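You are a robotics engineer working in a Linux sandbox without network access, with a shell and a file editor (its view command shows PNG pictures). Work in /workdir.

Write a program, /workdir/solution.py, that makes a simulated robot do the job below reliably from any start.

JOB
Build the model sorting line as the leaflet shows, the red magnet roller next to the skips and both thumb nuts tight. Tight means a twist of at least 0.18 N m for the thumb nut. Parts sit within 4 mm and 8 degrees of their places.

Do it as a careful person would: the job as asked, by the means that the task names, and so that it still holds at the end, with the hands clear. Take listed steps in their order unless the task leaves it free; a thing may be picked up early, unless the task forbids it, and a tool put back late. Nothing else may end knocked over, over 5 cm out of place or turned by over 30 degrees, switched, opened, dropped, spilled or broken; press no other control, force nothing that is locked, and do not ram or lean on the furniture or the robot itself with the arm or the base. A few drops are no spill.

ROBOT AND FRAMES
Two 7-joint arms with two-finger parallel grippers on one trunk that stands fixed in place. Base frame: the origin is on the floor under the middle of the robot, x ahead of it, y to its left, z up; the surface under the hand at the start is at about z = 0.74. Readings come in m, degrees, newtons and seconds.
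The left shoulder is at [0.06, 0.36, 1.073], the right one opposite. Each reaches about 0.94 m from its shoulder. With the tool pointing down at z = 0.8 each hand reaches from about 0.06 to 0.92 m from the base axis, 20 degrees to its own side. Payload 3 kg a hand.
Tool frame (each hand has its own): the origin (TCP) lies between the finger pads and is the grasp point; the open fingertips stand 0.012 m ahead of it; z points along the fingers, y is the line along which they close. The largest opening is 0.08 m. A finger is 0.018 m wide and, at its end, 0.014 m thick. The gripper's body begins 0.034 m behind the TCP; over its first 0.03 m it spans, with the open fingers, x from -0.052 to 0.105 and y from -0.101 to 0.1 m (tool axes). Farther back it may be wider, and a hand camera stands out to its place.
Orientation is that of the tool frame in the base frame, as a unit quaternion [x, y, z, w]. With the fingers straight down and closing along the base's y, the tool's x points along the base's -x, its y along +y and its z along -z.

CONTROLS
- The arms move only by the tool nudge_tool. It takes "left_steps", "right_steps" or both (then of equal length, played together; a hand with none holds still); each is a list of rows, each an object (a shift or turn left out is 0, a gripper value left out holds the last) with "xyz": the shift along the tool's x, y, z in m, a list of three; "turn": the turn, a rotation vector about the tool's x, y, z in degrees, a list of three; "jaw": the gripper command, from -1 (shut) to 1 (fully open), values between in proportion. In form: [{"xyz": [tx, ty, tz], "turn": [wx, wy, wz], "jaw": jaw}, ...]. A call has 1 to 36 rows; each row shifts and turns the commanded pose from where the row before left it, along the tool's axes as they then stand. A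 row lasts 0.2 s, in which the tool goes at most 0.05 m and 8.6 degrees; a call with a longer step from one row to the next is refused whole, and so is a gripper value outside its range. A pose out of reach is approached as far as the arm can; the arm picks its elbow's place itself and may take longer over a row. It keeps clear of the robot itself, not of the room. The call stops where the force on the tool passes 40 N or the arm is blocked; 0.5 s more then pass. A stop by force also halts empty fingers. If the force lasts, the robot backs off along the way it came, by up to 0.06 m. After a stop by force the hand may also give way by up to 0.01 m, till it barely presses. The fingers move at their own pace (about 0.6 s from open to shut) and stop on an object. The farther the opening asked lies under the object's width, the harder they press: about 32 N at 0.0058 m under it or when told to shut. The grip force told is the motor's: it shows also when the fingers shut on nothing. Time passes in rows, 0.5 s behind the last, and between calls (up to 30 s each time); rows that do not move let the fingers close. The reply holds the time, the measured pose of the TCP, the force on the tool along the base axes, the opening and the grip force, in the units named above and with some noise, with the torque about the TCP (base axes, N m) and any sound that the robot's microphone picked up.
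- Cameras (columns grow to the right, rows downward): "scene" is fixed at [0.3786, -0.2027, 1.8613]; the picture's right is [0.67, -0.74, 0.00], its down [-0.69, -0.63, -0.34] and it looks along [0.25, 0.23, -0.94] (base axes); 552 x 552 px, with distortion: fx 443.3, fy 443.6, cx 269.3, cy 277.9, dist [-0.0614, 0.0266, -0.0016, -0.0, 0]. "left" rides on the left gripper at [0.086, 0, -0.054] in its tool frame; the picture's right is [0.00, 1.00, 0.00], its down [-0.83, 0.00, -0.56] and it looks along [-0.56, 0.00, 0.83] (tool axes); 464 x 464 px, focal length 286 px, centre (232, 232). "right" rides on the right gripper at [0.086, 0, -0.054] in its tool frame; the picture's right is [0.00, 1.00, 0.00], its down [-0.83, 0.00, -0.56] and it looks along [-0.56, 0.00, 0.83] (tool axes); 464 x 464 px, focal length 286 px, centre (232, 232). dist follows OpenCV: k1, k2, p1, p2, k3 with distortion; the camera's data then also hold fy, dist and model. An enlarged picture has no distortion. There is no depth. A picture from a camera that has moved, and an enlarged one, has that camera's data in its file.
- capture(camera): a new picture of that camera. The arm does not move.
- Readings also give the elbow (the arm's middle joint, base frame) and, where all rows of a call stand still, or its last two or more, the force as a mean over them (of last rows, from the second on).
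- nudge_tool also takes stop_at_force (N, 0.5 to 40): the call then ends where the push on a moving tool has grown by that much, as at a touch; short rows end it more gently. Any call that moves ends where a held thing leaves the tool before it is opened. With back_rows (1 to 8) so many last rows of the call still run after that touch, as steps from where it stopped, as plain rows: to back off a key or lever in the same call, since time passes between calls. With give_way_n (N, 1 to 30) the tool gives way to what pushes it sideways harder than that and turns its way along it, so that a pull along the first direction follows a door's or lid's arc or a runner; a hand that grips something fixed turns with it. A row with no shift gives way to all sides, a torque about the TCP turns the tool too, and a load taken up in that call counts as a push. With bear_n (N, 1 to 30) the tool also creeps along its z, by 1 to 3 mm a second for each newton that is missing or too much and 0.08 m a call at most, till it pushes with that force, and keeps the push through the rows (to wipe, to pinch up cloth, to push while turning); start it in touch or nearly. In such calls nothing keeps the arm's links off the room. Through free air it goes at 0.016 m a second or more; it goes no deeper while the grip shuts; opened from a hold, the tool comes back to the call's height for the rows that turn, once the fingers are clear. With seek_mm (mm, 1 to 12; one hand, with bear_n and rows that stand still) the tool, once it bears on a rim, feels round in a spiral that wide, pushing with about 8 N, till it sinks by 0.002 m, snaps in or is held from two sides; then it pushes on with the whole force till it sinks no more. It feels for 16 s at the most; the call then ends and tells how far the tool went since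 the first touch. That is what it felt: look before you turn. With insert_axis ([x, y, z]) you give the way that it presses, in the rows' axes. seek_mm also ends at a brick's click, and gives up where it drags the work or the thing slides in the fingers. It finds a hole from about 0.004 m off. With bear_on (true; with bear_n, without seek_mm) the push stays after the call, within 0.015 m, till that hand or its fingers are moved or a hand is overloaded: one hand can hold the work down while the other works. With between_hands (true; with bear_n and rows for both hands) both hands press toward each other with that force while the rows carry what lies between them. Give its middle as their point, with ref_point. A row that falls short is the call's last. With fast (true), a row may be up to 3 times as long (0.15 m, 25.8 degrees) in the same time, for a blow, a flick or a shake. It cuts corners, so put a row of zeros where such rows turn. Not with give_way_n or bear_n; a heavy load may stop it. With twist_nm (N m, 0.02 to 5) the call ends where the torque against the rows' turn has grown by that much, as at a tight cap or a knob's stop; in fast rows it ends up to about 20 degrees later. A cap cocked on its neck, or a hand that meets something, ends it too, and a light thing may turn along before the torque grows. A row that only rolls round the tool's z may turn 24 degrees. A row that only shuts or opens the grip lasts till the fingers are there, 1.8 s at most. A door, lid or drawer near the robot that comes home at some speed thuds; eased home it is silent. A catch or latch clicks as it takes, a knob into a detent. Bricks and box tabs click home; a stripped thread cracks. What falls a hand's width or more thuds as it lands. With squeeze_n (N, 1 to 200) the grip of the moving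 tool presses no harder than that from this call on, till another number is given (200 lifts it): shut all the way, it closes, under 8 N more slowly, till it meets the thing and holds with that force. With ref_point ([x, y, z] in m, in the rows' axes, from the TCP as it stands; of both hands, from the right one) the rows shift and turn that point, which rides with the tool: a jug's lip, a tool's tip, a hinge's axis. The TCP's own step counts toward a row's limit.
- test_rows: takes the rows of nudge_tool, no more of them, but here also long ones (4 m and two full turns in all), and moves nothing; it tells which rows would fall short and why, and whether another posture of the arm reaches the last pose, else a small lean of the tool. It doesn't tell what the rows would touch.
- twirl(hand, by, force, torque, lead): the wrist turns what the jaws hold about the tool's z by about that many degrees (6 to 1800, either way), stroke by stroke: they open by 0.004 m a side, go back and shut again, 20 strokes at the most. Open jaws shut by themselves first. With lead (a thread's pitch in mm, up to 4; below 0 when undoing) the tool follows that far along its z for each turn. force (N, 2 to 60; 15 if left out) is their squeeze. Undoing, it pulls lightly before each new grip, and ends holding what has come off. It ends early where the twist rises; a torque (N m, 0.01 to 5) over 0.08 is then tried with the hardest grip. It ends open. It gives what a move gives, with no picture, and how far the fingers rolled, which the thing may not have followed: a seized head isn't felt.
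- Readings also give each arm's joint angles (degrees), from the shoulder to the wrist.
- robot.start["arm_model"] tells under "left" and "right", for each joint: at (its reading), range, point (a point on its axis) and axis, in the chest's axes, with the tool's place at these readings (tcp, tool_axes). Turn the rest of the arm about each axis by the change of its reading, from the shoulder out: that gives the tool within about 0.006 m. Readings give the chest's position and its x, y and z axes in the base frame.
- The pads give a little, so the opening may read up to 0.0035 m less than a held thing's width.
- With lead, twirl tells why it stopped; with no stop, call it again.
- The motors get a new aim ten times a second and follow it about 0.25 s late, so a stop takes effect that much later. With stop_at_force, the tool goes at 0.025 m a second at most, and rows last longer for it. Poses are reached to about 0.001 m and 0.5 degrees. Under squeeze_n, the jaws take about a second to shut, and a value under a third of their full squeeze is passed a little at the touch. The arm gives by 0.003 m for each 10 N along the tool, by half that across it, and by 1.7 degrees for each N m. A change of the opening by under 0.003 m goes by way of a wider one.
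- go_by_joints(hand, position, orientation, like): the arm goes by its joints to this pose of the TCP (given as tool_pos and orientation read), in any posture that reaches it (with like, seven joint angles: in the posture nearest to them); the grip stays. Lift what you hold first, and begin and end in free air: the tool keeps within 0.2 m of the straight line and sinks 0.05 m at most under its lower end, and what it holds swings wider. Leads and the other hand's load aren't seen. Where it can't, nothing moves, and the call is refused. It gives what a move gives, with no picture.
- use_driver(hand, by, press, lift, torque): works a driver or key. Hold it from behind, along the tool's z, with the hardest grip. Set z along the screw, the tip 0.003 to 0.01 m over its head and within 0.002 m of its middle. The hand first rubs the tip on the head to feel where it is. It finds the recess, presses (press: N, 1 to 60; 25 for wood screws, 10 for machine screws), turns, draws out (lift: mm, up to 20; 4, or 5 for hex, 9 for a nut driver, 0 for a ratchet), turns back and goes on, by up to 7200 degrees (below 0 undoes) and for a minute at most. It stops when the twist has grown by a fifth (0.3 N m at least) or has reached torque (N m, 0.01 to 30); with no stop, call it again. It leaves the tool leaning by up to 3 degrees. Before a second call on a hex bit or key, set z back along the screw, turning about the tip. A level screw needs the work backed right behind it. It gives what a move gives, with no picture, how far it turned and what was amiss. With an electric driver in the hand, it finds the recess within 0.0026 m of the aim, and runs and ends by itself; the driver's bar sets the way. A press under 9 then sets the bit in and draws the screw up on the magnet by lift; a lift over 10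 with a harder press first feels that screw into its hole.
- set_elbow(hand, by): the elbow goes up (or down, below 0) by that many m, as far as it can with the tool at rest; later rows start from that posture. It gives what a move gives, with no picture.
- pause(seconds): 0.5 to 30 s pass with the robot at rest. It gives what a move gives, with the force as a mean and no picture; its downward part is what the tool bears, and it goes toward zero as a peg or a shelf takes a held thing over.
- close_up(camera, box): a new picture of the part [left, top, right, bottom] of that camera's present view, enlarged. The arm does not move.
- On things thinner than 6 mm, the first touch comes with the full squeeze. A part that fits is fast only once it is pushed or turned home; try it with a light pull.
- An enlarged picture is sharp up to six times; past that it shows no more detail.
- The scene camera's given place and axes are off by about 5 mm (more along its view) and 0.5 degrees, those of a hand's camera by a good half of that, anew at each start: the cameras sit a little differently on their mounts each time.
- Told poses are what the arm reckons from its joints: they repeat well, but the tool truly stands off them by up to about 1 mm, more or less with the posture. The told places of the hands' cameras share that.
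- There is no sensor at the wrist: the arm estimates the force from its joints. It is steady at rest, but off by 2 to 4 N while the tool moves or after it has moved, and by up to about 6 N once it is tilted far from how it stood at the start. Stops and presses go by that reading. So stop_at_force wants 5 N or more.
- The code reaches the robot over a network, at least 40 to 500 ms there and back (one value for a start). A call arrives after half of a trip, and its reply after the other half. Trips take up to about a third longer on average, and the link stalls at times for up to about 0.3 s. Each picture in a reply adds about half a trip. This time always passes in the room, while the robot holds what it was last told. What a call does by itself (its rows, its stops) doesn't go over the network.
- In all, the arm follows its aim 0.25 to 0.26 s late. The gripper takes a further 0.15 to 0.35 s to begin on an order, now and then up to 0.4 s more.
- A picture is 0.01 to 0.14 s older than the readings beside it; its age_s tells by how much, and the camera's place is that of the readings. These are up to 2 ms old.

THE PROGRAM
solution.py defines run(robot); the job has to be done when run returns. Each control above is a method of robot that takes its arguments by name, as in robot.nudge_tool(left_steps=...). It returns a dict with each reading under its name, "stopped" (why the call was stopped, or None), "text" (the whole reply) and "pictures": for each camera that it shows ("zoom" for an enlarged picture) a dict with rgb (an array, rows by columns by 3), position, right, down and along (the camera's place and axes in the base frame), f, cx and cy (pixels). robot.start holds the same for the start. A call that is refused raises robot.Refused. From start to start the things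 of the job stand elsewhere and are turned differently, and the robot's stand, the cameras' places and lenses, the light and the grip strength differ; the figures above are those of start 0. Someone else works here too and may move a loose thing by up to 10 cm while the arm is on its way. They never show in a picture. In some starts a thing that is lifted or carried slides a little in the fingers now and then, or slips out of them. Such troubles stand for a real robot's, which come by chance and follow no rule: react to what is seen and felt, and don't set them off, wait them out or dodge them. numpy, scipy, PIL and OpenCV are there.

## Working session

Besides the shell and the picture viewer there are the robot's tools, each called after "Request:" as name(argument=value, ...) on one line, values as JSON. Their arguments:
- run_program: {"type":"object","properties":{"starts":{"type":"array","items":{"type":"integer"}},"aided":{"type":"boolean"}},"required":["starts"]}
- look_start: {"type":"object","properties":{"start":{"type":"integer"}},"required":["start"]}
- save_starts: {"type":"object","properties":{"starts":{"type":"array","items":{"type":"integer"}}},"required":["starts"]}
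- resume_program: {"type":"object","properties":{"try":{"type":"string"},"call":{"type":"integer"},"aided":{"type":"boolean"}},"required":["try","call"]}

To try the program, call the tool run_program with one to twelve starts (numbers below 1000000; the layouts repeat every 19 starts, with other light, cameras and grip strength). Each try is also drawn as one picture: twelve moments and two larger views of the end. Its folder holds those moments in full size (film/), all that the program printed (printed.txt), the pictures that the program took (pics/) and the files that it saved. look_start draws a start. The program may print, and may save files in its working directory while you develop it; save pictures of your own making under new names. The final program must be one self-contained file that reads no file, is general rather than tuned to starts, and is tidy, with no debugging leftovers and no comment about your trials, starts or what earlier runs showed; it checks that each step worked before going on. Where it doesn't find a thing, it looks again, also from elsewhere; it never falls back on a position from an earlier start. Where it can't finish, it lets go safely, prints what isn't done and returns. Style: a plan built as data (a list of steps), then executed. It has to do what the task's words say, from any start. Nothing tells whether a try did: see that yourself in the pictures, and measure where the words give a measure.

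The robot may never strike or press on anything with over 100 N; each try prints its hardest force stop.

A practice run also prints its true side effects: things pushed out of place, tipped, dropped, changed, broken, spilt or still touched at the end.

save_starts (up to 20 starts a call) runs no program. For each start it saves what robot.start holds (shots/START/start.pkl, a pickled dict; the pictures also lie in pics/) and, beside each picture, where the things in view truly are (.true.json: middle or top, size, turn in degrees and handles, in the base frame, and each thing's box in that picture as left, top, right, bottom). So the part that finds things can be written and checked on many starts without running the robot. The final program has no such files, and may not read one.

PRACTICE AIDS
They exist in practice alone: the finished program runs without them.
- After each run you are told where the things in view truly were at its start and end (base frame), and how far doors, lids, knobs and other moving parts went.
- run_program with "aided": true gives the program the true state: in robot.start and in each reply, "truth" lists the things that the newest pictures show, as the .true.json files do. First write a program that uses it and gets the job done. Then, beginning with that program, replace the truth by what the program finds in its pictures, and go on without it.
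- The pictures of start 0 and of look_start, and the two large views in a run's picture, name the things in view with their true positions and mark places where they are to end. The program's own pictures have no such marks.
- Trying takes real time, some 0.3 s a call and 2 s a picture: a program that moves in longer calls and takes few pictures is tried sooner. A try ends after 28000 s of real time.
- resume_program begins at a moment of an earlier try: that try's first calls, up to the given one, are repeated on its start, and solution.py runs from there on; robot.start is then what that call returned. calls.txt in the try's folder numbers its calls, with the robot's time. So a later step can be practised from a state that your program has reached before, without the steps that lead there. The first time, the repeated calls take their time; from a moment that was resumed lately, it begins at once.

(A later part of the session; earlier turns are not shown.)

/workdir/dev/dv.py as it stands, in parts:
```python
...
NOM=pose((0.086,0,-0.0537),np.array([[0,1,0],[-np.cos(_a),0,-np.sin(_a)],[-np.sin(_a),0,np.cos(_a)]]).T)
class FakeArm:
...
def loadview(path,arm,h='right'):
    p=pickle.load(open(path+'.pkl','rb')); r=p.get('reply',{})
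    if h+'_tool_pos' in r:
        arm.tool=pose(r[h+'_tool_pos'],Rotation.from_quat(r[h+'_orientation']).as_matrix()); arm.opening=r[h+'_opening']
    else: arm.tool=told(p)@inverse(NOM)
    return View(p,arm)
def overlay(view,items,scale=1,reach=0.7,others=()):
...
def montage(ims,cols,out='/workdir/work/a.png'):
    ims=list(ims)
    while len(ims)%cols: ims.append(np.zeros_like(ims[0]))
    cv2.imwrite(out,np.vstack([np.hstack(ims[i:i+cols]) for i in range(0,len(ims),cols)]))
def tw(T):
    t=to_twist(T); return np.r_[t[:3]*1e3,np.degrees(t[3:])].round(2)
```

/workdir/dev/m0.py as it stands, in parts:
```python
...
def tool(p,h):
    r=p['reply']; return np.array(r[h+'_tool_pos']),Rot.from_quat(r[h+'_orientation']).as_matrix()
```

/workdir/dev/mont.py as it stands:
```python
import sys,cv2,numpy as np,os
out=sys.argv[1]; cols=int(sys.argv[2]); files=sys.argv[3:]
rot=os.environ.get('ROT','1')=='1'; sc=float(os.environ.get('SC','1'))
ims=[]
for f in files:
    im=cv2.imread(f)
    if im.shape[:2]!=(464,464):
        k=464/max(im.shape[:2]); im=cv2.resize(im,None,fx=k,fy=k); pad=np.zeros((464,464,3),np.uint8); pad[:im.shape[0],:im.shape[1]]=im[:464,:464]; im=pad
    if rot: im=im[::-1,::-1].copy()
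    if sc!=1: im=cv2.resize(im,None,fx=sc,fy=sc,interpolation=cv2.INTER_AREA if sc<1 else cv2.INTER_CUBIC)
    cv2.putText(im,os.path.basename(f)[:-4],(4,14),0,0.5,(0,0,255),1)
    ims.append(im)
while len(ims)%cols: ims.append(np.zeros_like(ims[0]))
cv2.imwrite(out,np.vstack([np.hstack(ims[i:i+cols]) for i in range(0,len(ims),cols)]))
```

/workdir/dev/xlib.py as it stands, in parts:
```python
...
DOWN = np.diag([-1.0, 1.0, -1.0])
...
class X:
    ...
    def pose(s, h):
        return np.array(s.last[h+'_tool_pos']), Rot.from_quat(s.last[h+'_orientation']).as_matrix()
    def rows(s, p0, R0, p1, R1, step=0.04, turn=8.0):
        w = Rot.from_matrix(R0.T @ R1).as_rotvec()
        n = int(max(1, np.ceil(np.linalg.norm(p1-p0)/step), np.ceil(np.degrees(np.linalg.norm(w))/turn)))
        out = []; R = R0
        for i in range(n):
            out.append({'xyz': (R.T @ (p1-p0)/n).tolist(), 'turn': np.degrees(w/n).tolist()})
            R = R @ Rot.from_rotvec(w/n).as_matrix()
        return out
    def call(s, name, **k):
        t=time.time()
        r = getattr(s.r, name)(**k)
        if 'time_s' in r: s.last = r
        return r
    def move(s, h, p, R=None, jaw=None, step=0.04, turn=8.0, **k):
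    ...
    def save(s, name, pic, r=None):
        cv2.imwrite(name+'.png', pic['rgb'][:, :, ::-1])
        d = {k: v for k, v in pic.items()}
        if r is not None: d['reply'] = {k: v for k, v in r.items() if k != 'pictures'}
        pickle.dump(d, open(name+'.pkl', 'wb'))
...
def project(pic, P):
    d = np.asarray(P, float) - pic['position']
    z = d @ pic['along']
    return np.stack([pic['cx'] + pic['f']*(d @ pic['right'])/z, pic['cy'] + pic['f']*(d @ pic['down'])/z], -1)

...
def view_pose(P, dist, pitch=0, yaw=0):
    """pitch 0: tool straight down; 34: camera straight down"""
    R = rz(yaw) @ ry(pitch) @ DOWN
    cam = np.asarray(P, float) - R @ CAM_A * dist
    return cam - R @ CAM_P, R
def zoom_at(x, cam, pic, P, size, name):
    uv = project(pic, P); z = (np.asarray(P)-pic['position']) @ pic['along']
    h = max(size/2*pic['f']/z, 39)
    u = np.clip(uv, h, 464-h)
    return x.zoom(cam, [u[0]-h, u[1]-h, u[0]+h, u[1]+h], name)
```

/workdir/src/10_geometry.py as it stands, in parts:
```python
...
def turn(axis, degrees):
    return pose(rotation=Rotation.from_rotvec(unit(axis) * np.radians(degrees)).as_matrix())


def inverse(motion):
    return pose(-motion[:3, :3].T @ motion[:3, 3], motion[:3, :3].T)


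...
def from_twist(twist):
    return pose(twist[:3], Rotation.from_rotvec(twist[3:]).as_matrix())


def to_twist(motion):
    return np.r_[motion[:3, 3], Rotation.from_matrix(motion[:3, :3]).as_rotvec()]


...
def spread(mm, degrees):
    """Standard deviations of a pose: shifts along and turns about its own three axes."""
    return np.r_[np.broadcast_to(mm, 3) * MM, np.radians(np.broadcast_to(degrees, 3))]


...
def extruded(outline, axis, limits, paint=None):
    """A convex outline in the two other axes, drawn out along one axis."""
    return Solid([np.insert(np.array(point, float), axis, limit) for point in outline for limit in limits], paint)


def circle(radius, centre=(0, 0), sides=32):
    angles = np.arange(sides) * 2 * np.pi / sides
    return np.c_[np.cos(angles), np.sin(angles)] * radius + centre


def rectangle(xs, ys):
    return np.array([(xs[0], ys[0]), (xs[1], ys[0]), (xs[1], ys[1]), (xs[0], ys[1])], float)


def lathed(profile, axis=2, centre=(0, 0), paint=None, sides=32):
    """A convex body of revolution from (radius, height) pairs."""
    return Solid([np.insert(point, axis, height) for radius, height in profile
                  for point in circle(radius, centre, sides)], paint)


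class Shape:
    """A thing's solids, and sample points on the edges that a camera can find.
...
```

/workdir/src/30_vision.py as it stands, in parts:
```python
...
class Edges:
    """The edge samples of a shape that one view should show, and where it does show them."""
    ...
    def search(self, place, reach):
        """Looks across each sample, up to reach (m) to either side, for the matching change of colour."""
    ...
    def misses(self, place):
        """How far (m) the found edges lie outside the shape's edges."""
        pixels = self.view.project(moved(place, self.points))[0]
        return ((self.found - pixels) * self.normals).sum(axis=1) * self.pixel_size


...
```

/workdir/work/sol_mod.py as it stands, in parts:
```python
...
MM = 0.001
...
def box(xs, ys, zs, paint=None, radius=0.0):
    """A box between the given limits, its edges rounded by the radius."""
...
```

View /workdir/work/a.png

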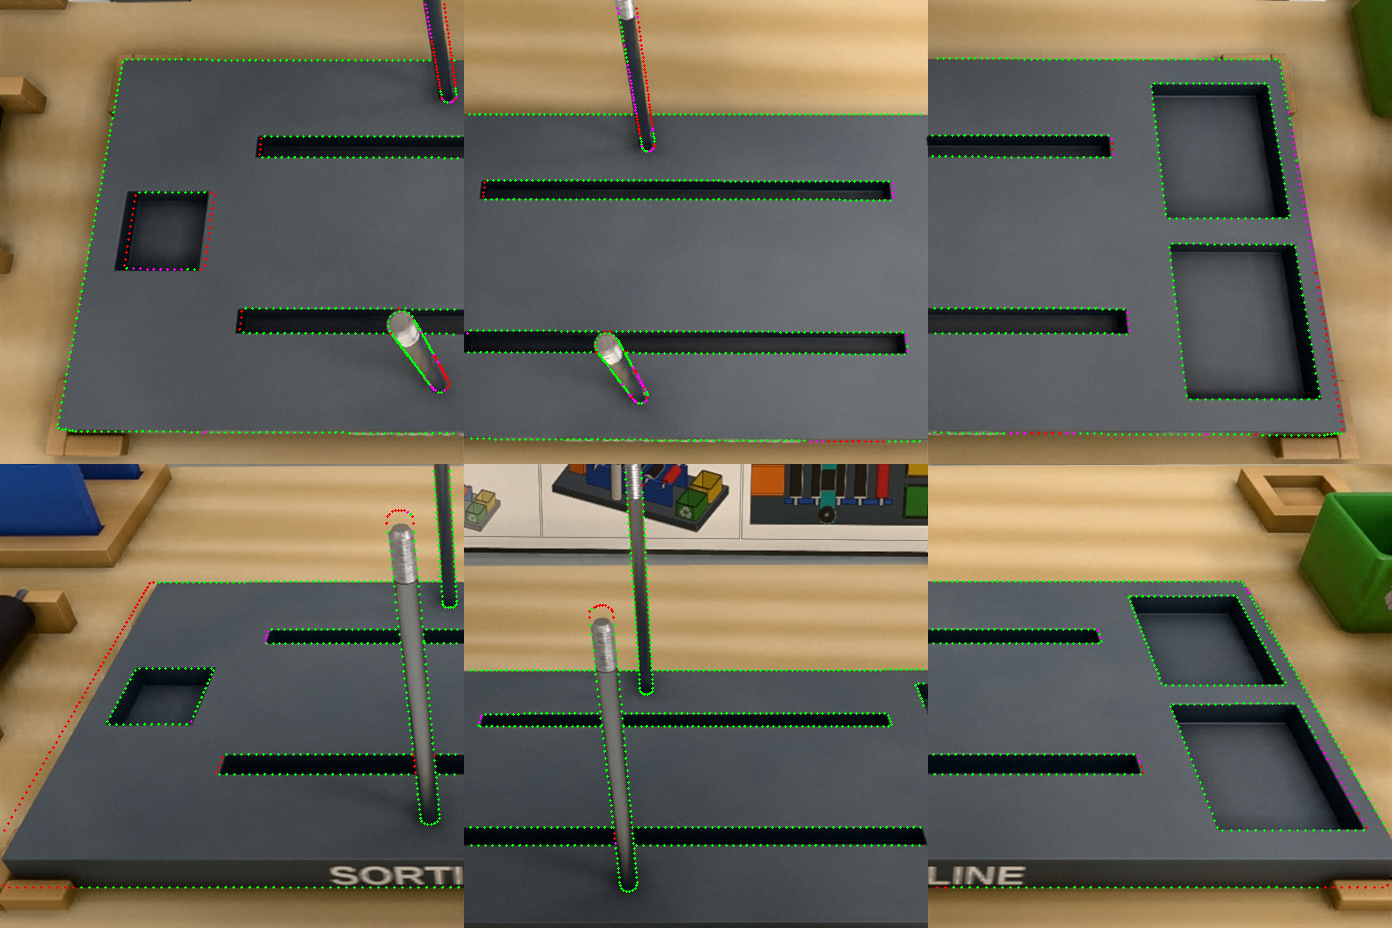

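```bash
cd /workdir && cat > dev/x1.py <<'E'
def run(robot):
    x = X(robot)
    L = {}
    for a in robot.start['truth']: L.setdefault(a['name'], []).append(a)
    pickle.dump(L, open('truth.pkl','wb'))
    c = lambda n,i=0: np.array(L[n][i]['centre'])
    def station(h, name, P, d, pitch, yaw, zooms):
        p,R = view_pose(P, d, pitch, yaw)
        t = robot.test_rows(**{h+'_steps': x.rows(*x.pose(h), p, R)})['text']
        if 'every row' not in t: print(name, t); return
        x.move(h, p, R)
        r = x.call('pause', seconds=0.6); pic = robot.capture(camera=h)['pictures'][h]; x.save(name, pic, r)
        for n,(Q,sz) in zooms.items():
            if np.all(abs(project(pic,Q)-232)<215):
                z = zoom_at(x, h, pic, Q, sz, name+'_'+n); x.save(name+'_'+n, z, r)
    m = c('magnet roller'); B = m-[0.025,0.332,0]
    if L['camera bridge'][0]['tilt'] > 45:
        Z = dict(bridge=(c('camera bridge'),0.16), bridgemid=(c('camera bridge'),0.06), chute=(c('feed chute'),0.13))
        for k,(d,pitch,yaw) in enumerate([(0.25,30,0),(0.25,0,-90),(0.25,0,70),(0.25,-5,0),(0.25,-10,-130)]):
            station('right', f'r{k}', c('camera bridge'), d, pitch, yaw, Z)
        x.move('right', [0.5,-0.2,1.0], DOWN)
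        for k,(d,pitch,yaw) in enumerate([(0.27,-20,25),(0.27,-20,-30),(0.27,0,-70),(0.27,0,80)]):
            station('right', f'c{k}', c('feed chute')+[0,0,0.02], d, pitch, yaw, dict(chute=(c('feed chute'),0.13)))
        x.move('right', [0.5,-0.2,1.0], DOWN)
        station('right', 'up', [0.7,-0.2,1.12], 0.4, -65, 0, {})
        return
    Z = dict(chute=(c('feed chute'),0.13), green=(c('green skip'),0.085), yellow=(c('yellow skip'),0.085), nut0=(c('thumb nut',0),0.05), nut1=(c('thumb nut',1),0.05), pillar=((c('pillar',0)+c('pillar',1))/2,0.12), bridge=(c('camera bridge'),0.16), board=(B+[0.16,-0.22,0],0.08))
    for k,(d,pitch,yaw) in enumerate([(0.3,15,0),(0.3,-15,0),(0.3,-15,50),(0.3,-15,100),(0.3,-10,-50),(0.3,0,-100)]):
        station('right', f'r{k}', B+[0.07,-0.29,0.02], d, pitch, yaw, Z)
    x.move('right', [0.45,-0.4,1.0], DOWN)
    Z = dict(rollers=(m,0.13), frames1=(B+[0.15,0.245,0.017],0.13), frames2=(B+[0.15,0.335,0.017],0.13), rollers2=(m-[0,0.08,0],0.13))
    for k,(d,pitch,yaw) in enumerate([(0.28,15,0),(0.28,-20,0),(0.28,-10,-60),(0.28,-10,60),(0.28,0,-100)]):
        station('left', f'l{k}', B+[0.08,0.29,0.01], d, pitch, yaw, Z)
    for k,(d,pitch,yaw) in enumerate([(0.28,0,-60),(0.28,-25,0),(0.28,10,0)]):
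        station('left', f'lb{k}', B+[0,0,0.05], d, pitch, yaw, {'a':(B+[0,0.1,0],0.16),'b':(B+[0,-0.1,0],0.16),'s0':(B+[-0.056,0.023,0.098],0.04),'s1':(B+[0.056,0.023,0.098],0.04)})
    for k,(jaw) in enumerate([1,0,-0.5]):
        x.call('nudge_tool', left_steps=[{'jaw':jaw},{},{},{}])
        r = x.call('pause', seconds=0.6); pic = robot.capture(camera='left')['pictures']['left']; x.save(f'f{k}', pic, r)
        p,R = x.pose('left')
        for s in (-1,1):
            z = zoom_at(x,'left',pic,p+R@[0,s*(r['left_opening']/2+0.007),0.002],0.04,'tmp'); x.save(f'f{k}_{s}', z, r)
E
cat dev/xlib.py dev/x1.py > solution.py
```

```text
(no output)
```

Request:
run_program(starts=[5,12], aided=true)

```text
start 5: the program ran to its end; ended at 76 s after 152 calls; force stops 0; side effects: none; picture: runs/006_start5/film.png
truly, at the start (base frame, m): side frame middle [0.722, 0.275, 0.779], turned -90.0 degrees; pillar middle [0.765, -0.31, 0.79], turned -90.0 degrees; green skip middle [0.68, -0.235, 0.768], turned -90.0 degrees; side frame middle [0.778, 0.275, 0.779], turned -90.0 degrees; pillar middle [0.765, -0.37, 0.79], turned -90.0 degrees; yellow skip middle [0.68, -0.31, 0.768], turned -90.0 degrees; roller middle [0.625, 0.354, 0.762], turned -90.0 degrees; roller middle [0.625, 0.274, 0.762], turned -90.0 degrees; roller middle [0.625, 0.234, 0.762], turned -90.0 degrees; roller middle [0.625, 0.194, 0.762], turned -90.0 degrees; magnet roller middle [0.625, 0.314, 0.762], turned -90.0 degrees; feed chute middle [0.842, -0.31, 0.79], turned -171.0 degrees; camera bridge middle [0.645, -0.377, 0.767], turned -90.0 degrees; thumb nut middle [0.543, -0.225, 0.756], turned -151.0 degrees; thumb nut middle [0.541, -0.288, 0.756], turned -35.0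 degrees; orange t-shirt middle [0.604, 0.557, 0.77], its own corners (two of the hem, then the upper outer ends) [[0.636, 0.568, 0.748], [0.61, 0.575, 0.741], [0.546, 0.643, 0.741], [0.631, 0.457, 0.742]], the middle of its top edge [0.56, 0.54, 0.742], 22% lying open
truly, at the end (base frame, m): side frame middle [0.722, 0.275, 0.779], turned -90.0 degrees; pillar middle [0.765, -0.31, 0.79], turned -90.0 degrees; green skip middle [0.68, -0.235, 0.768], turned -90.0 degrees; side frame middle [0.778, 0.275, 0.779], turned -90.0 degrees; pillar middle [0.765, -0.37, 0.79], turned -90.0 degrees; yellow skip middle [0.68, -0.31, 0.768], turned -90.0 degrees; roller middle [0.625, 0.274, 0.762], turned -90.0 degrees; roller middle [0.625, 0.234, 0.762], turned -90.0 degrees; roller middle [0.625, 0.194, 0.762], turned -90.0 degrees; feed chute middle [0.842, -0.31, 0.79], turned -171.0 degrees; camera bridge middle [0.645, -0.377, 0.767], turned -90.0 degrees; thumb nut middle [0.543, -0.225, 0.756], turned -151.0 degrees; thumb nut middle [0.541, -0.288, 0.756], turned -35.0 degrees; sorting line base middle [0.6, -0.017, 0.809], turned -90.0 degrees; sorting line board middle [0.66, -0.01, 0.753], turned -90.0 degrees; red napkin middle [0.634, -0.55, 0.752], its own corners [[0.665, -0.577, 0.741], [0.621, -0.624, 0.761], [0.582, -0.586, 0.752], [0.709, -0.47, 0.741]], 33% lying open
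move right [ 0.6403 -0.308   0.9909] err mm [-0.23  0.1   0.13] deg [ 0.14 -0.07  0.21] F [0.8, -0.9, -0.5] t 1.8 []
move right [ 0.5399 -0.308   0.948 ] err mm [ 0.43 -0.6   0.15] deg [-0.11  0.07 -0.01] F [2.3, -1.7, -0.6] t 5.6 []
move right [ 0.5864 -0.4077  0.948 ] err mm [-0.75 -0.61  0.35] deg [ 0.29 -0.48  0.26] F [1.4, 0.3, -0.3] t 10.0 []
move right [ 0.6926 -0.4362  0.948 ] err mm [ 0.    0.35 -0.55] deg [-0.25  0.2   0.1 ] F [1.6, -0.4, 0.4] t 14.5 []
move right [ 0.596  -0.2198  0.9588] err mm [0.83 0.28 0.84] deg [-0.    0.24 -0.37] F [1.5, -1.3, 0.7] t 21.3 []
move right [ 0.6844 -0.2265  0.9761] err mm [ 0.14  0.24 -0.27] deg [-0.13  0.34 -0.55] F [1.3, -0.6, -1.1] t 25.6 []
move right [ 0.45 -0.4   1.  ] err mm [ 0.  -1.1 -1.3] deg [ 0.   -0.34  0.23] F [1.7, 0.0, -0.2] t 31.4 []
move left [0.6569 0.272  0.962 ] err mm [-0.31  0.4   0.52] deg [0.13 0.17 0.1 ] F [0.0, -1.4, 0.2] t 33.0 []
move left [0.5521 0.272  0.9144] err mm [-0.62  0.4   0.12] deg [-0.23 -0.04 -0.04] F [2.3, -2.7, 1.0] t 36.4 []
move left [0.6294 0.3597 0.9344] err mm [-0.39 -0.15  1.08] deg [ 0.19 -0.33 -0.45] F [0.7, -2.4, -0.2] t 40.5 []
move left [0.6294 0.1843 0.9344] err mm [ 0.21 -0.05 -0.12] deg [-0.12  0.25  0.34] F [0.2, -1.2, 0.3] t 46.1 []
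move left [0.6924 0.3424 0.9495] err mm [0.49 0.31 0.57] deg [ 0.01  0.16 -0.23] F [0.8, -2.8, 0.1] t 52.8 []
move left [0.5643 0.0439 0.9895] err mm [-1.26 -0.6  -1.03] deg [ 0.48 -0.54  0.16] F [1.7, -1.3, -0.1] t 57.0 []
move left [ 0.4602 -0.018   0.9427] err mm [ 0.3  -0.1   0.41] deg [-0.11  0.04 -0.02] F [1.1, -2.4, 0.0] t 61.2 []
move left [ 0.5604 -0.018   0.9992] err mm [-0.44  0.4  -0.35] deg [0.04 0.33 0.46] F [-0.4, -2.0, -1.5] t 64.7 []

start 12: the program ran to its end; ended at 53 s after 56 calls; force stops 0; side effects: none; picture: runs/006_start12/film.png
truly, at the start (base frame, m): side frame middle [0.722, 0.375, 0.779], turned -90.0 degrees; pillar middle [0.765, -0.21, 0.79], turned -90.0 degrees; green skip middle [0.674, -0.119, 0.768], turned -77.0 degrees; side frame middle [0.778, 0.375, 0.779], turned -90.0 degrees; pillar middle [0.765, -0.27, 0.79], turned -90.0 degrees; yellow skip middle [0.65, -0.239, 0.768], turned -107.0 degrees; roller middle [0.625, 0.454, 0.762], turned -90.0 degrees; roller middle [0.625, 0.374, 0.762], turned -90.0 degrees; roller middle [0.625, 0.334, 0.762], turned -90.0 degrees; roller middle [0.625, 0.294, 0.762], turned -90.0 degrees; magnet roller middle [0.625, 0.414, 0.762], turned -90.0 degrees; feed chute middle [0.739, 0.036, 0.798], turned 25.0 degrees; camera bridge middle [0.664, -0.346, 0.753], turned -85.0 degrees; thumb nut middle [0.53, -0.13, 0.756], turned -161.0 degrees; thumb nut middle [0.526, -0.23, 0.756], turned -153.0 degrees; red napkin middle [0.634, -0.45, 0.752], its own corners [[0.665, -0.477, 0.741], [0.621, -0.524, 0.761], [0.582, -0.486, 0.752], [0.71, -0.37, 0.741]], 33% lying open
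truly, at the end (base frame, m): side frame middle [0.722, 0.375, 0.779], turned -90.0 degrees; pillar middle [0.765, -0.21, 0.79], turned -90.0 degrees; green skip middle [0.674, -0.119, 0.768], turned -77.0 degrees; side frame middle [0.778, 0.375, 0.779], turned -90.0 degrees; pillar middle [0.765, -0.27, 0.79], turned -90.0 degrees; yellow skip middle [0.65, -0.239, 0.768], turned -107.0 degrees; roller middle [0.625, 0.454, 0.762], turned -90.0 degrees; roller middle [0.625, 0.374, 0.762], turned -90.0 degrees; roller middle [0.625, 0.334, 0.762], turned -90.0 degrees; roller middle [0.625, 0.294, 0.762], turned -90.0 degrees; magnet roller middle [0.625, 0.414, 0.762], turned -90.0 degrees; feed chute middle [0.739, 0.036, 0.798], turned 25.0 degrees; camera bridge middle [0.664, -0.346, 0.753], turned -85.0 degrees; thumb nut middle [0.53, -0.13, 0.756], turned -161.0 degrees; thumb nut middle [0.526, -0.23, 0.756], turned -153.0 degrees; orange t-shirt middle [0.604, 0.657, 0.77], its own corners (two of the hem, then the upper outer ends) [[0.636, 0.668, 0.748], [0.61, 0.675, 0.741], [0.546, 0.743, 0.741], [0.631, 0.557, 0.742]], the middle of its top edge [0.56, 0.64, 0.742], 22% lying open
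move right [ 0.6931 -0.346   0.9126] err mm [-0.28  0.4   0.44] deg [-0.14 -0.2  -0.08] F [-1.8, 1.4, 3.0] t 2.5 []
move right [ 0.664  -0.2914  0.9057] err mm [ 0.1  -0.1   0.68] deg [ 0.24  0.24 -0.16] F [0.2, 1.3, 2.2] t 7.2 []
move right [ 0.6453 -0.3973  0.9057] err mm [0.77 0.21 0.48] deg [-0.09 -0.07  0.46] F [-0.6, 0.7, 0.9] t 13.6 []
move right [ 0.5963 -0.346   0.9004] err mm [ 0.5  -0.2   0.31] deg [ 0.13 -0.04 -0.34] F [-0.9, 0.7, 2.3] t 17.6 []
move right [ 0.7156 -0.2845  0.8939] err mm [-0.31  0.59  0.08] deg [-0.13 -0.06 -0.1 ] F [0.5, 0.5, -0.6] t 23.5 []
move right [ 0.5 -0.2  1. ] err mm [ 0.4 -0.7 -0.5] deg [-0.11 -0.34  0.11] F [-0.3, 1.4, -0.4] t 29.2 []
move right [ 0.6305 -0.0146  0.9545] err mm [-0.65  0.42 -0.23] deg [0.14 0.57 0.15] F [-2.5, -0.6, 3.3] t 31.1 []
move right [0.6353 0.0959 0.9545] err mm [ 1.62 -0.68  0.37] deg [-0.29  0.02 -0.43] F [-1.0, 0.4, 0.8] t 34.6 []
move right [0.7165 0.0979 0.9873] err mm [-2.38 -1.38 -0.86] deg [ 0.06 -0.32 -0.05] F [-0.2, 1.1, 1.2] t 38.6 []
move right [ 0.7276 -0.0288  0.9873] err mm [2.33 1.85 0.04] deg [0.09 0.07 0.1 ] F [-1.5, 0.8, 1.7] t 44.7 []
move right [ 0.5 -0.2  1. ] err mm [-0.7 -1.1 -0.7] deg [ 0.23 -0.34  0.  ] F [-0.9, 0.7, 1.6] t 49.2 []
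move right [ 0.3904 -0.2     1.111 ] err mm [0.66 1.2  1.58] deg [-0.19  0.07 -0.12] F [-0.8, -0.7, 2.0] t 52.1 []
```

```bash
cd /workdir/runs/006_start12 && python3 ../../dev/mont.py ../../work/a.png 4 r0_bridge.png r0_bridgemid.png r1_bridge.png r1_bridgemid.png r2_bridge.png r3_bridge.png c0_chute.png up.png ../006_start5/f0_1.png ../006_start5/f1.png ../006_start5/f2_1.png ../006_start5/lb1_s0.png
```

```text
(no output)
```

View /workdir/work/a.png

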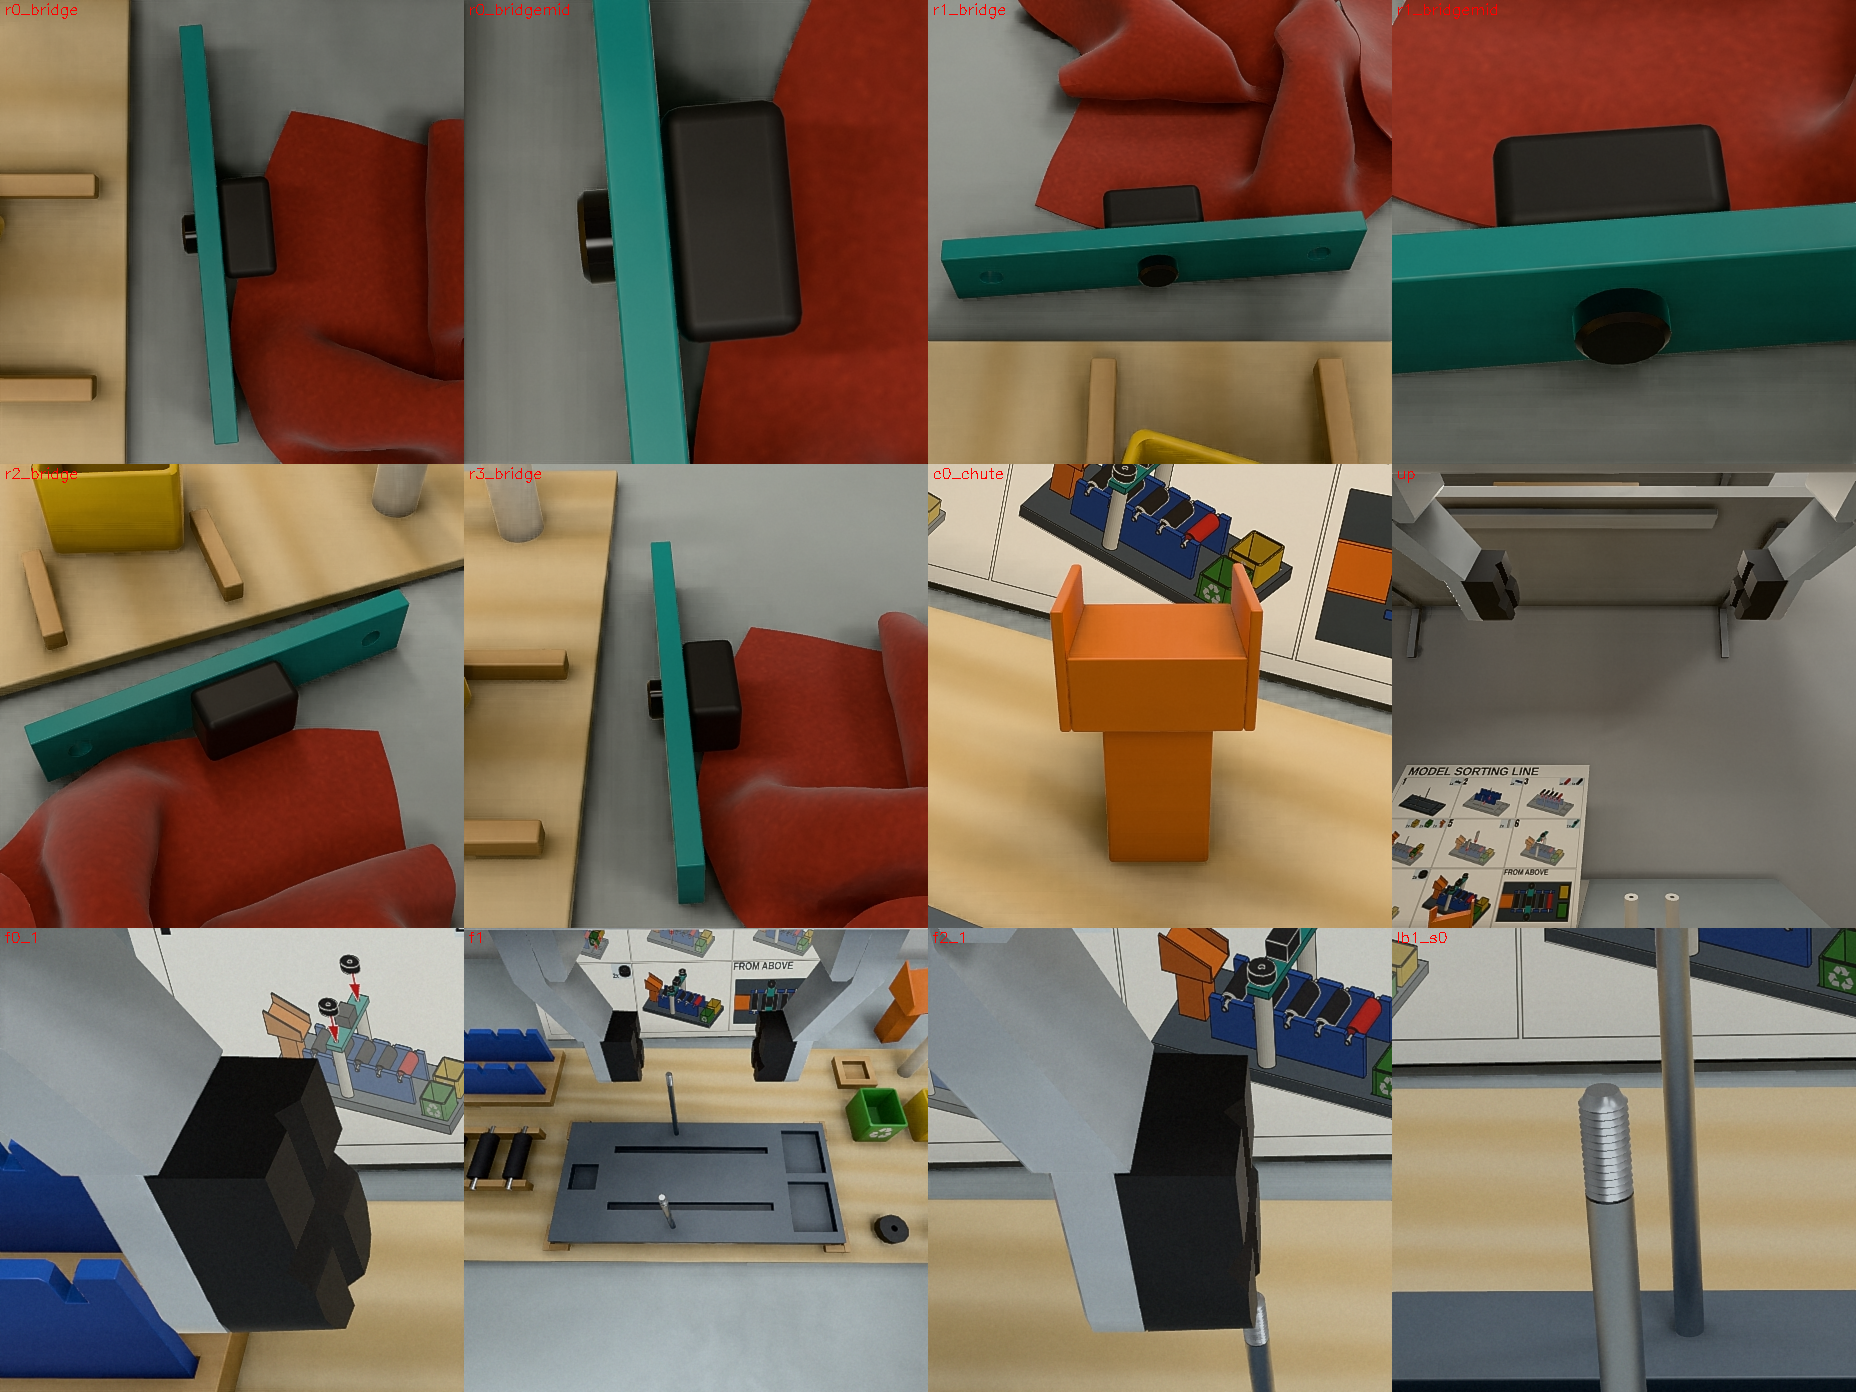

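```bash
cd /workdir && cat > dev/ba.py <<'E'
from dv import *
import re
def adj(T):
    R=T[:3,:3];p=T[:3,3];K=np.array([[0,-p[2],p[1]],[p[2],0,-p[0]],[-p[1],p[0],0]])
    A=np.zeros((6,6));A[:3,:3]=R;A[3:,3:]=R;A[:3,3:]=K@R;return A
def m_base(L0=155,L1=152,W=72,H=14,sx=34,sy=5,sw=4.4,sl=90.5,px=33,pw=28,p0=-149,p1=-103,qw=15,q0=111,q1=141,ux=56,uy=23,ut=106,ur=3):
    return Shape([box((-W,W),(-L0,L1),(-H,0),"slate")]+[lathed([(ur,0),(ur,ut-1.5),(ur-1.3,ut)],centre=(s*ux,uy),paint="steel",sides=24) for s in(-1,1)],
      [(rectangle((s*sx-sw,s*sx+sw),(sy-sl,sy+sl)),0,1) for s in(-1,1)]+[(rectangle((s*px-pw,s*px+pw),(p0,p1)),0,1) for s in(-1,1)]+[(rectangle((-qw,qw),(q0,q1)),0,1)],spacing=2.5*MM)
def m_frame(L=90,t=4,H=56,hb=44,w=4,c=2,cz=3,pitch=36):
    so=[box((-t,t),(-L,L),(0,hb),'blue')]
    ys=[-L]+[k*pitch+s*w for k in range(-2,3) for s in(-1,1)]+[L]
    for i in range(6):
        a,b=ys[2*i],ys[2*i+1]; ca=c if i else 0.01; cb=c if i<5 else 0.01
        so.append(extruded([(a,hb-1),(b,hb-1),(b,H-cz),(b-cb,H),(a+ca,H),(a,H-cz)],0,(-t,t),'blue'))
    return Shape(so,spacing=1*MM)
def m_roller(paint,r=10,l=29,c=1,ar=2.8,al=41):
    return Shape([lathed([(r-c,-l),(r,-l+c),(r,l-c),(r-c,l)],0,paint=paint)]+[lathed([(ar,s*l),(ar,s*al)],0,paint='steel',sides=16) for s in(-1,1)])
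def m_skip(paint,a=27,b=22,h=40,r=3,ia=23.5,ib=18.5):
    return Shape([box((-a,a),(-b,b),(0,h),paint,r)],[(rectangle((-ia,ia),(-ib,ib)),h,1)])
def m_chute(p=14,h=60,w=25,wi=22,back=25,front=31,hb=86,wb=100,wf=74,hf=61):
    return Shape([box((-p,p),(-p,p),(0,h+.2),'orange',1),extruded([(back,h),(back,hb),(-front,hf),(-front,h)],0,(-wi,wi),'orange')]+[extruded([(back,h),(back,wb),(-front,wf),(-front,h)],0,(s*wi,s*w),'orange') for s in(-1,1)])
def m_bridge(L=70,W=13,t=8,bx=17,by=12,bh=24,r=3,hx=56,hr=3.6,lr=7,lh=7):
    return Shape([box((-L,L),(-W,W),(0,t),'teal'),box((-bx,bx),(-by,by),(t,bh),'black',r),lathed([(lr,0),(lr,-lh+1),(lr-1,-lh)],paint='black',sides=24)],[(circle(hr,(s*hx,0),16),t,1) for s in(-1,1)])
def m_pillar(r=10,h=85,hr=3.5):
    return Shape([lathed([(r,0),(r,h)],paint='white')],[(circle(hr,sides=16),h,1)])
def m_nut(r=15,h=16,hr=3):
    return Shape([lathed([(r,0),(r,h)],paint='black',sides=12)],[(circle(hr,sides=16),h,1)])
import inspect
def defaults(f): return {k:v.default for k,v in inspect.signature(f).parameters.items() if v.default is not inspect._empty}
class StArm:
    def __init__(s,hand): s.hand=hand; s.noise=np.eye(4)
    @property
    def mount(s): return s.noise@s.hand.mount
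def bundle(objs,views,hands,fixed={},reaches=(6,4,3,2,1.5,1,0.7,0.5,0.5),free_from=2):
    # objs: list of dict(f,args,place,doubt,views(list), key)
    params={}
    for o in objs: params.setdefault(o['f'],defaults(o['f']))
    stations=list({id(v.arm):v.arm for v in views}.values())
    idx={};n=0
    for a in hands+stations: idx[id(a)]=n;n+=6
    for o in objs: idx[id(o)]=n;n+=6;o['prior']=o['place'].copy()
    for f,p in params.items():
        for k in p:
            if k not in fixed.get(f,''): idx[(f,k)]=n;n+=1
    for it,reach in enumerate(reaches):
        H=np.zeros((n,n));g=np.zeros(n)
        for o in objs:
            o['shape']=o['f'](*o['args'],**params[o['f']])
        for o in objs:
            f=o['f'];sh=o['shape'];ks=[k for k in params[f] if (f,k) in idx] if it>=free_from else []
            feat=lambda s:np.c_[s.points,(s.first+s.second)*0.02]
            tree0=cKDTree(sh.points);dp=[]
            for k in ks:
                s2=f(*o['args'],**{**params[f],k:params[f][k]+0.02})
                j=cKDTree(feat(s2)).query(feat(sh))[1];d=s2.points[j]-sh.points
                d-=sh.tangents*(d*sh.tangents).sum(1)[:,None];d/=0.02*MM;d[np.linalg.norm(d,axis=1)>4]=0;dp.append(d)
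            tot=ok=0
            for v in o['views']:
                e=Edges(sh,o['place'],v,[(q['shape'],q['place']) for q in objs if q is not o])
                if len(e.points)<3: continue
                e.search(o['place'],reach*MM);m=e.misses(o['place']);noise=np.hypot(0.4*e.pixel_size,0.1*MM)
                w=e.trust*e.lengths/(8*MM)/noise**2/(1+(m/np.maximum(reach*MM*0.6,2*noise))**2)**2
                Jo=np.c_[e.outward,np.cross(e.points,e.outward)];J=np.zeros((len(m),n))
                J[:,idx[id(o)]:idx[id(o)]+6]=Jo
                J[:,idx[id(v.arm.hand)]:idx[id(v.arm.hand)]+6]=-Jo@adj(inverse(o['place'])@v.camera)
                J[:,idx[id(v.arm)]:idx[id(v.arm)]+6]=-Jo@adj(inverse(o['place'])@v.tool@v.arm.noise)
                j=tree0.query(e.points)[1]
                for k,d in zip(ks,dp): J[:,idx[(f,k)]]=(d[j]*e.outward).sum(1)
                H+=J.T@(J*w[:,None]);g+=J.T@(m*w);tot+=e.lengths.sum();ok+=e.lengths[(e.trust>.3)&(abs(m)<e.pixel_size+.25*MM)].sum()
            o['support']=ok/max(tot,1e-9)
        def pr(i,t,s): H[i:i+6,i:i+6]+=np.diag(s**-2.);g[i:i+6]-=t/s**2
        for a in hands: pr(idx[id(a)],to_twist(inverse(NOM)@a.mount),spread(3,0.4))
        for a in stations: pr(idx[id(a)],to_twist(a.noise),spread(0.4,0.07))
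        for o in objs: pr(idx[id(o)],to_twist(inverse(o['prior'])@o['place']),o['doubt'])
        for key,i in idx.items():
            if isinstance(key,tuple): H[i,i]+=1/(3*MM)**2
        d=np.linalg.solve(H,g);C=np.sqrt(np.diag(np.linalg.inv(H)))
        for a in hands: a.mount=a.mount@from_twist(d[idx[id(a)]:][:6])
        for a in stations: a.noise=a.noise@from_twist(d[idx[id(a)]:][:6])
        for o in objs: o['place']=o['place']@from_twist(d[idx[id(o)]:][:6])
        for key,i in idx.items():
            if isinstance(key,tuple): params[key[0]][key[1]]+=d[i]/MM
    for a in hands: print('mount',tw(inverse(NOM)@a.mount),(C[idx[id(a)]:][:6]*[1e3,1e3,1e3,57,57,57]).round(2))
    print('noise rms',np.sqrt(np.mean([tw(a.noise)**2 for a in stations],0)))
    for o in objs: print(o['f'].__name__,o['args'],round(o['support'],2),tw(inverse(o['prior'])@o['place']),o['place'][:3,3].round(4))
    for f,p in params.items(): print(f.__name__,' '.join(f"{k}={v:.2f}"+(f"({C[idx[(f,k)]]*1e3:.2f})" if (f,k) in idx else '') for k,v in p.items()))
def loadall(D,pat,hand,h):
    st={};out={}
    for f in sorted(glob.glob(D+'*.pkl')):
        name=os.path.basename(f)[:-4]
        if not re.fullmatch(pat,name): continue
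        a=st.setdefault(name.split('_')[0],StArm(hand)); out[name]=loadview(f[:-4],a,h)
    return out
E
cat > dev/ba1.py <<'E'
from ba import *
h=FakeArm();V=loadall('/workdir/runs/005_start1/',r'b\d_\d',h,'right')
h2=FakeArm();V2=loadall('/workdir/runs/006_start5/',r'lb\d_\w+',h2,'left')
objs=[dict(f=m_base,args=(),place=pose((0.6,0.083,0.762)),doubt=spread(5,0.3),views=list(V.values()))]
bundle(objs,list(V.values()),[h],fixed={m_base:['uy']},free_from=1)
objs2=[dict(f=m_base,args=(),place=pose((0.6,-0.017,0.762)),doubt=spread(5,0.3),views=list(V2.values()))]
bundle(objs2,list(V2.values()),[h2],fixed={m_base:['uy']},free_from=1)
montage([overlay(V2[n],[(objs2[0]['shape'],objs2[0]['place'])]) for n in ['lb1_a','lb1_b','lb1_s0','lb0_a','lb0_s1','lb2_s0']],3)
E
cd dev && time python3 ba1.py
```

```text
mount [ 0.22  2.04 -0.28 -0.1   0.24 -0.04] [0.42 0.56 1.81 0.04 0.08 0.12]
noise rms [0.098 0.088 0.201 0.044 0.031 0.044]
m_base () 0.97 [ 0.4   1.56  1.72 -0.02 -0.06 -0.02] [0.6   0.085 0.764]
m_base L0=154.71(1.10) L1=151.10(0.79) W=70.95(0.44) H=15.15(0.12) sx=33.55(0.21) sy=5.06(0.12) sw=4.40(0.03) sl=89.37(0.55) px=32.59(0.20) pw=27.57(0.17) p0=-147.93(1.06) p1=-102.61(0.78) qw=15.31(0.10) q0=110.32(0.54) q1=140.88(0.73) ux=55.34(0.34) uy=23.00 ut=106.14(0.66) ur=2.89(0.02)
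mount [ 0.49  1.48 -0.   -0.01 -0.05  0.13] [0.63 0.7  1.84 0.08 0.1  0.11]
noise rms [0.066 0.079 0.102 0.016 0.    0.029]
m_base () 0.99 [ 0.92  1.05  2.69 -0.02 -0.12  0.03] [ 0.601 -0.016  0.765]
m_base L0=155.74(1.14) L1=151.91(0.82) W=71.43(0.46) H=15.25(0.12) sx=33.76(0.22) sy=5.03(0.13) sw=4.53(0.03) sl=89.98(0.58) px=32.79(0.21) pw=27.80(0.18) p0=-148.94(1.10) p1=-103.21(0.81) qw=15.51(0.11) q0=110.71(0.56) q1=141.72(0.76) ux=55.67(0.36) uy=23.00 ut=106.69(0.68) ur=2.96(0.02)
real	0m27.389s
user	0m28.489s
sys	0m0.290s
```

```bash
cd /workdir/dev && sed -i 's/def m_base(L0=155,L1=152,W=72,H=14,sx=34,sy=5,sw=4.4,sl=90.5,px=33,pw=28,p0=-149,p1=-103,qw=15,q0=111,q1=141,ux=56,uy=23,ut=106,ur=3)/def m_base(L0=155,L1=155,W=72,H=15,sx=34,sy=7,sw=4.5,sl=90.5,px=33,pw=28,p0=-148,p1=-102,qw=15.5,q0=113.5,q1=144.5,ux=56,uy=25,ut=107.5,ur=3)/' ba.py && sed -i "s/\['uy'\]/['L0','L1']/; s/0.762/0.763/" ba1.py && python3 ba1.py && cat > ba2.py <<'E'
from ba import *
D='/workdir/runs/006_start5/'
h=FakeArm();V=loadall(D,r'r\d_\w+',h,'right')
sel=lambda V,*k:[v for n,v in V.items() if any(n.split('_')[1].startswith(x) for x in k)]
P=lambda p,yaw:pose(p)@turn(Z,yaw)
dd=spread((5,5,0.3),(0.1,0.1,5))
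objs=[dict(f=m_chute,args=(),place=P((0.842,-0.31,0.74),-171+90),doubt=dd,views=sel(V,'chute')),
 dict(f=m_skip,args=('green',),place=P((0.68,-0.235,0.748),0),doubt=dd,views=sel(V,'green')),
 dict(f=m_skip,args=('yellow',),place=P((0.68,-0.31,0.748),0),doubt=dd,views=sel(V,'yellow')),
 dict(f=m_nut,args=(),place=P((0.543,-0.225,0.748),-151),doubt=spread((5,5,.3),(.1,.1,20)),views=sel(V,'nut0')),
 dict(f=m_nut,args=(),place=P((0.541,-0.288,0.748),-35),doubt=spread((5,5,.3),(.1,.1,20)),views=sel(V,'nut1')),
 dict(f=m_pillar,args=(),place=P((0.765,-0.31,0.748),0),doubt=dd,views=sel(V,'pillar')),
 dict(f=m_pillar,args=(),place=P((0.765,-0.37,0.748),0),doubt=dd,views=sel(V,'pillar')),
 dict(f=m_bridge,args=(),place=P((0.645,-0.377,0.758),0),doubt=spread(5,2),views=sel(V,'bridge'))]
bundle(objs,list(V.values()),[h],fixed={m_chute:['front'],m_bridge:['lr','lh']})
items=[(o['shape'],o['place']) for o in objs]
ov=lambda n,i:overlay(V[n],[items[i]],others=items[:i]+items[i+1:])
montage([ov('r1_chute',0),ov('r3_chute',0),ov('r4_chute',0),ov('r1_green',1),ov('r2_yellow',2),ov('r1_nut0',3),ov('r3_pillar',6),ov('r3_bridge',7)],4)
h=FakeArm();V=loadall(D,r'l\d_\w+',h,'left')
objs=[dict(f=m_frame,args=(),place=P((x,0.275,0.751),0),doubt=spread((3,3,0.3),(1,.3,.5)),views=sel(V,'frames')) for x in (0.722,0.778)]
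objs+=[dict(f=m_roller,args=('red' if k==3 else 'black',),place=P((0.625,0.194+k*0.04,0.762),0),doubt=spread((3,3,0.5),(.1,.3,.5)),views=sel(V,'rollers')) for k in range(5)]
bundle(objs,list(V.values()),[h],fixed={m_frame:['H']})
items=[(o['shape'],o['place']) for o in objs]
montage([overlay(V[n],items) for n in ['l1_frames1','l1_frames2','l0_rollers','l2_rollers']],4,'/workdir/work/b.png')
E
time python3 ba2.py
```

```text
mount [ 0.27  1.87 -3.86 -0.1   0.24 -0.04] [0.43 0.56 0.85 0.04 0.08 0.12]
noise rms [0.156 0.115 0.174 0.043 0.031 0.044]
m_base () 0.97 [ 0.42 -0.16  0.1  -0.02 -0.06 -0.02] [0.6   0.083 0.763]
m_base L0=155.00 L1=155.00 W=71.92(0.02) H=15.36(0.08) sx=34.01(0.01) sy=6.95(0.04) sw=4.46(0.01) sl=90.60(0.04) px=33.04(0.02) pw=27.95(0.02) p0=-148.13(0.04) p1=-102.19(0.03) qw=15.52(0.03) q0=113.66(0.05) q1=144.64(0.05) ux=56.10(0.02) uy=25.14(0.04) ut=107.58(0.11) ur=2.93(0.01)
mount [ 0.53  1.4  -1.99 -0.01 -0.05  0.12] [0.63 0.7  0.77 0.08 0.1  0.11]
noise rms [0.078 0.071 0.099 0.016 0.008 0.029]
m_base () 0.99 [ 0.97 -0.83  1.18 -0.03 -0.12  0.03] [ 0.601 -0.018  0.764]
m_base L0=155.00 L1=155.00 W=71.98(0.03) H=15.36(0.07) sx=34.02(0.02) sy=7.00(0.06) sw=4.57(0.01) sl=90.67(0.05) px=33.04(0.03) pw=28.01(0.03) p0=-148.14(0.05) p1=-102.06(0.05) qw=15.62(0.04) q0=113.48(0.07) q1=144.73(0.07) ux=56.09(0.03) uy=25.11(0.05) ut=107.50(0.09) ur=2.98(0.01)
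mount [ 2.77  1.08 -9.49 -0.21  0.06  0.35] [0.54 0.24 0.96 0.03 0.1  0.11]
noise rms [0.125 0.103 0.092 0.056 0.072 0.039]
m_chute () 0.73 [ 1.05  7.51 -0.38 -0.14 -0.05  0.29] [ 0.85 -0.31  0.74]
m_skip ('green',) 0.59 [ 0.56  2.43 -0.31  0.02 -0.3  -0.08] [ 0.681 -0.233  0.748]
m_skip ('yellow',) 0.8 [ 0.74  0.1  -1.91 -0.   -0.02  0.03] [ 0.681 -0.31   0.746]
m_nut () 0.53 [ 1.52 -3.78  1.53  0.    0.03  0.34] [ 0.54  -0.222  0.75 ]
m_nut () 0.43 [-3.04 -1.2   1.51  0.04 -0.02  0.26] [ 0.538 -0.287  0.75 ]
m_pillar () 0.97 [  3.08   0.18  -0.27  -0.03  -0.1  -19.61] [ 0.768 -0.31   0.748]
m_pillar () 0.98 [ 3.06 -1.5  -0.26 -0.   -0.07 -0.67] [ 0.768 -0.371  0.748]
m_bridge () 0.71 [-0.23 -1.8  -1.49 -0.01 -0.09  0.06] [ 0.645 -0.379  0.756]
m_chute p=15.28(0.05) h=64.00(0.22) w=25.37(0.11) wi=22.67(0.10) back=26.11(0.15) front=31.00 hb=88.16(0.25) wb=99.67(0.30) wf=76.62(0.27) hf=64.01(3.00)
m_skip a=27.76(0.08) b=22.81(0.07) h=41.85(0.13) r=4.00(0.08) ia=24.99(0.07) ib=19.86(0.06)
m_nut r=15.32(0.05) h=13.95(0.21) hr=3.45(0.03)
m_pillar r=10.32(0.03) h=87.34(0.25) hr=3.57(0.04)
m_bridge L=71.79(0.21) W=13.14(0.05) t=7.99(0.13) bx=17.41(0.08) by=12.26(0.09) bh=26.84(0.14) r=3.33(0.20) hx=57.60(0.17) hr=3.96(0.04) lr=7.00 lh=7.00
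mount [  1.42   1.   -29.44   0.06  -0.17   0.2 ] [0.46 0.27 0.61 0.04 0.08 0.09]
noise rms [0.242 0.201 0.162 0.145 0.096 0.057]
m_frame () 0.7 [ 5.68  0.37  2.02  0.    0.04 -0.06] [0.728 0.275 0.753]
m_frame () 0.89 [12.48  0.24  1.89 -0.03 -0.84 -0.08] [0.79  0.275 0.753]
m_roller ('black',) 0.74 [-4.8  -7.51 -2.32 -0.    0.11 -0.16] [0.62  0.186 0.76 ]
m_roller ('black',) 0.64 [-4.75 -3.37 -2.31 -0.01  0.17 -0.21] [0.62  0.231 0.76 ]
m_roller ('black',) 0.76 [-4.73  0.77 -2.25  0.    0.17 -0.12] [0.62  0.275 0.76 ]
m_roller ('red',) 0.82 [-4.66  5.05 -2.11  0.    0.19 -0.07] [0.62  0.319 0.76 ]
m_roller ('black',) 0.88 [-4.6   9.09 -2.34  0.    0.18 -0.05] [0.62  0.363 0.76 ]
m_frame L=99.30(0.18) t=4.05(0.04) H=56.00 hb=43.76(0.06) w=4.10(0.03) c=2.21(0.08) cz=2.04(0.08) pitch=39.79(0.08)
m_roller r=10.94(0.02) l=30.90(0.06) c=1.03(0.06) ar=3.13(0.02) al=44.77(0.09)
real	0m44.068s
user	0m54.246s
sys	0m0.336s
```

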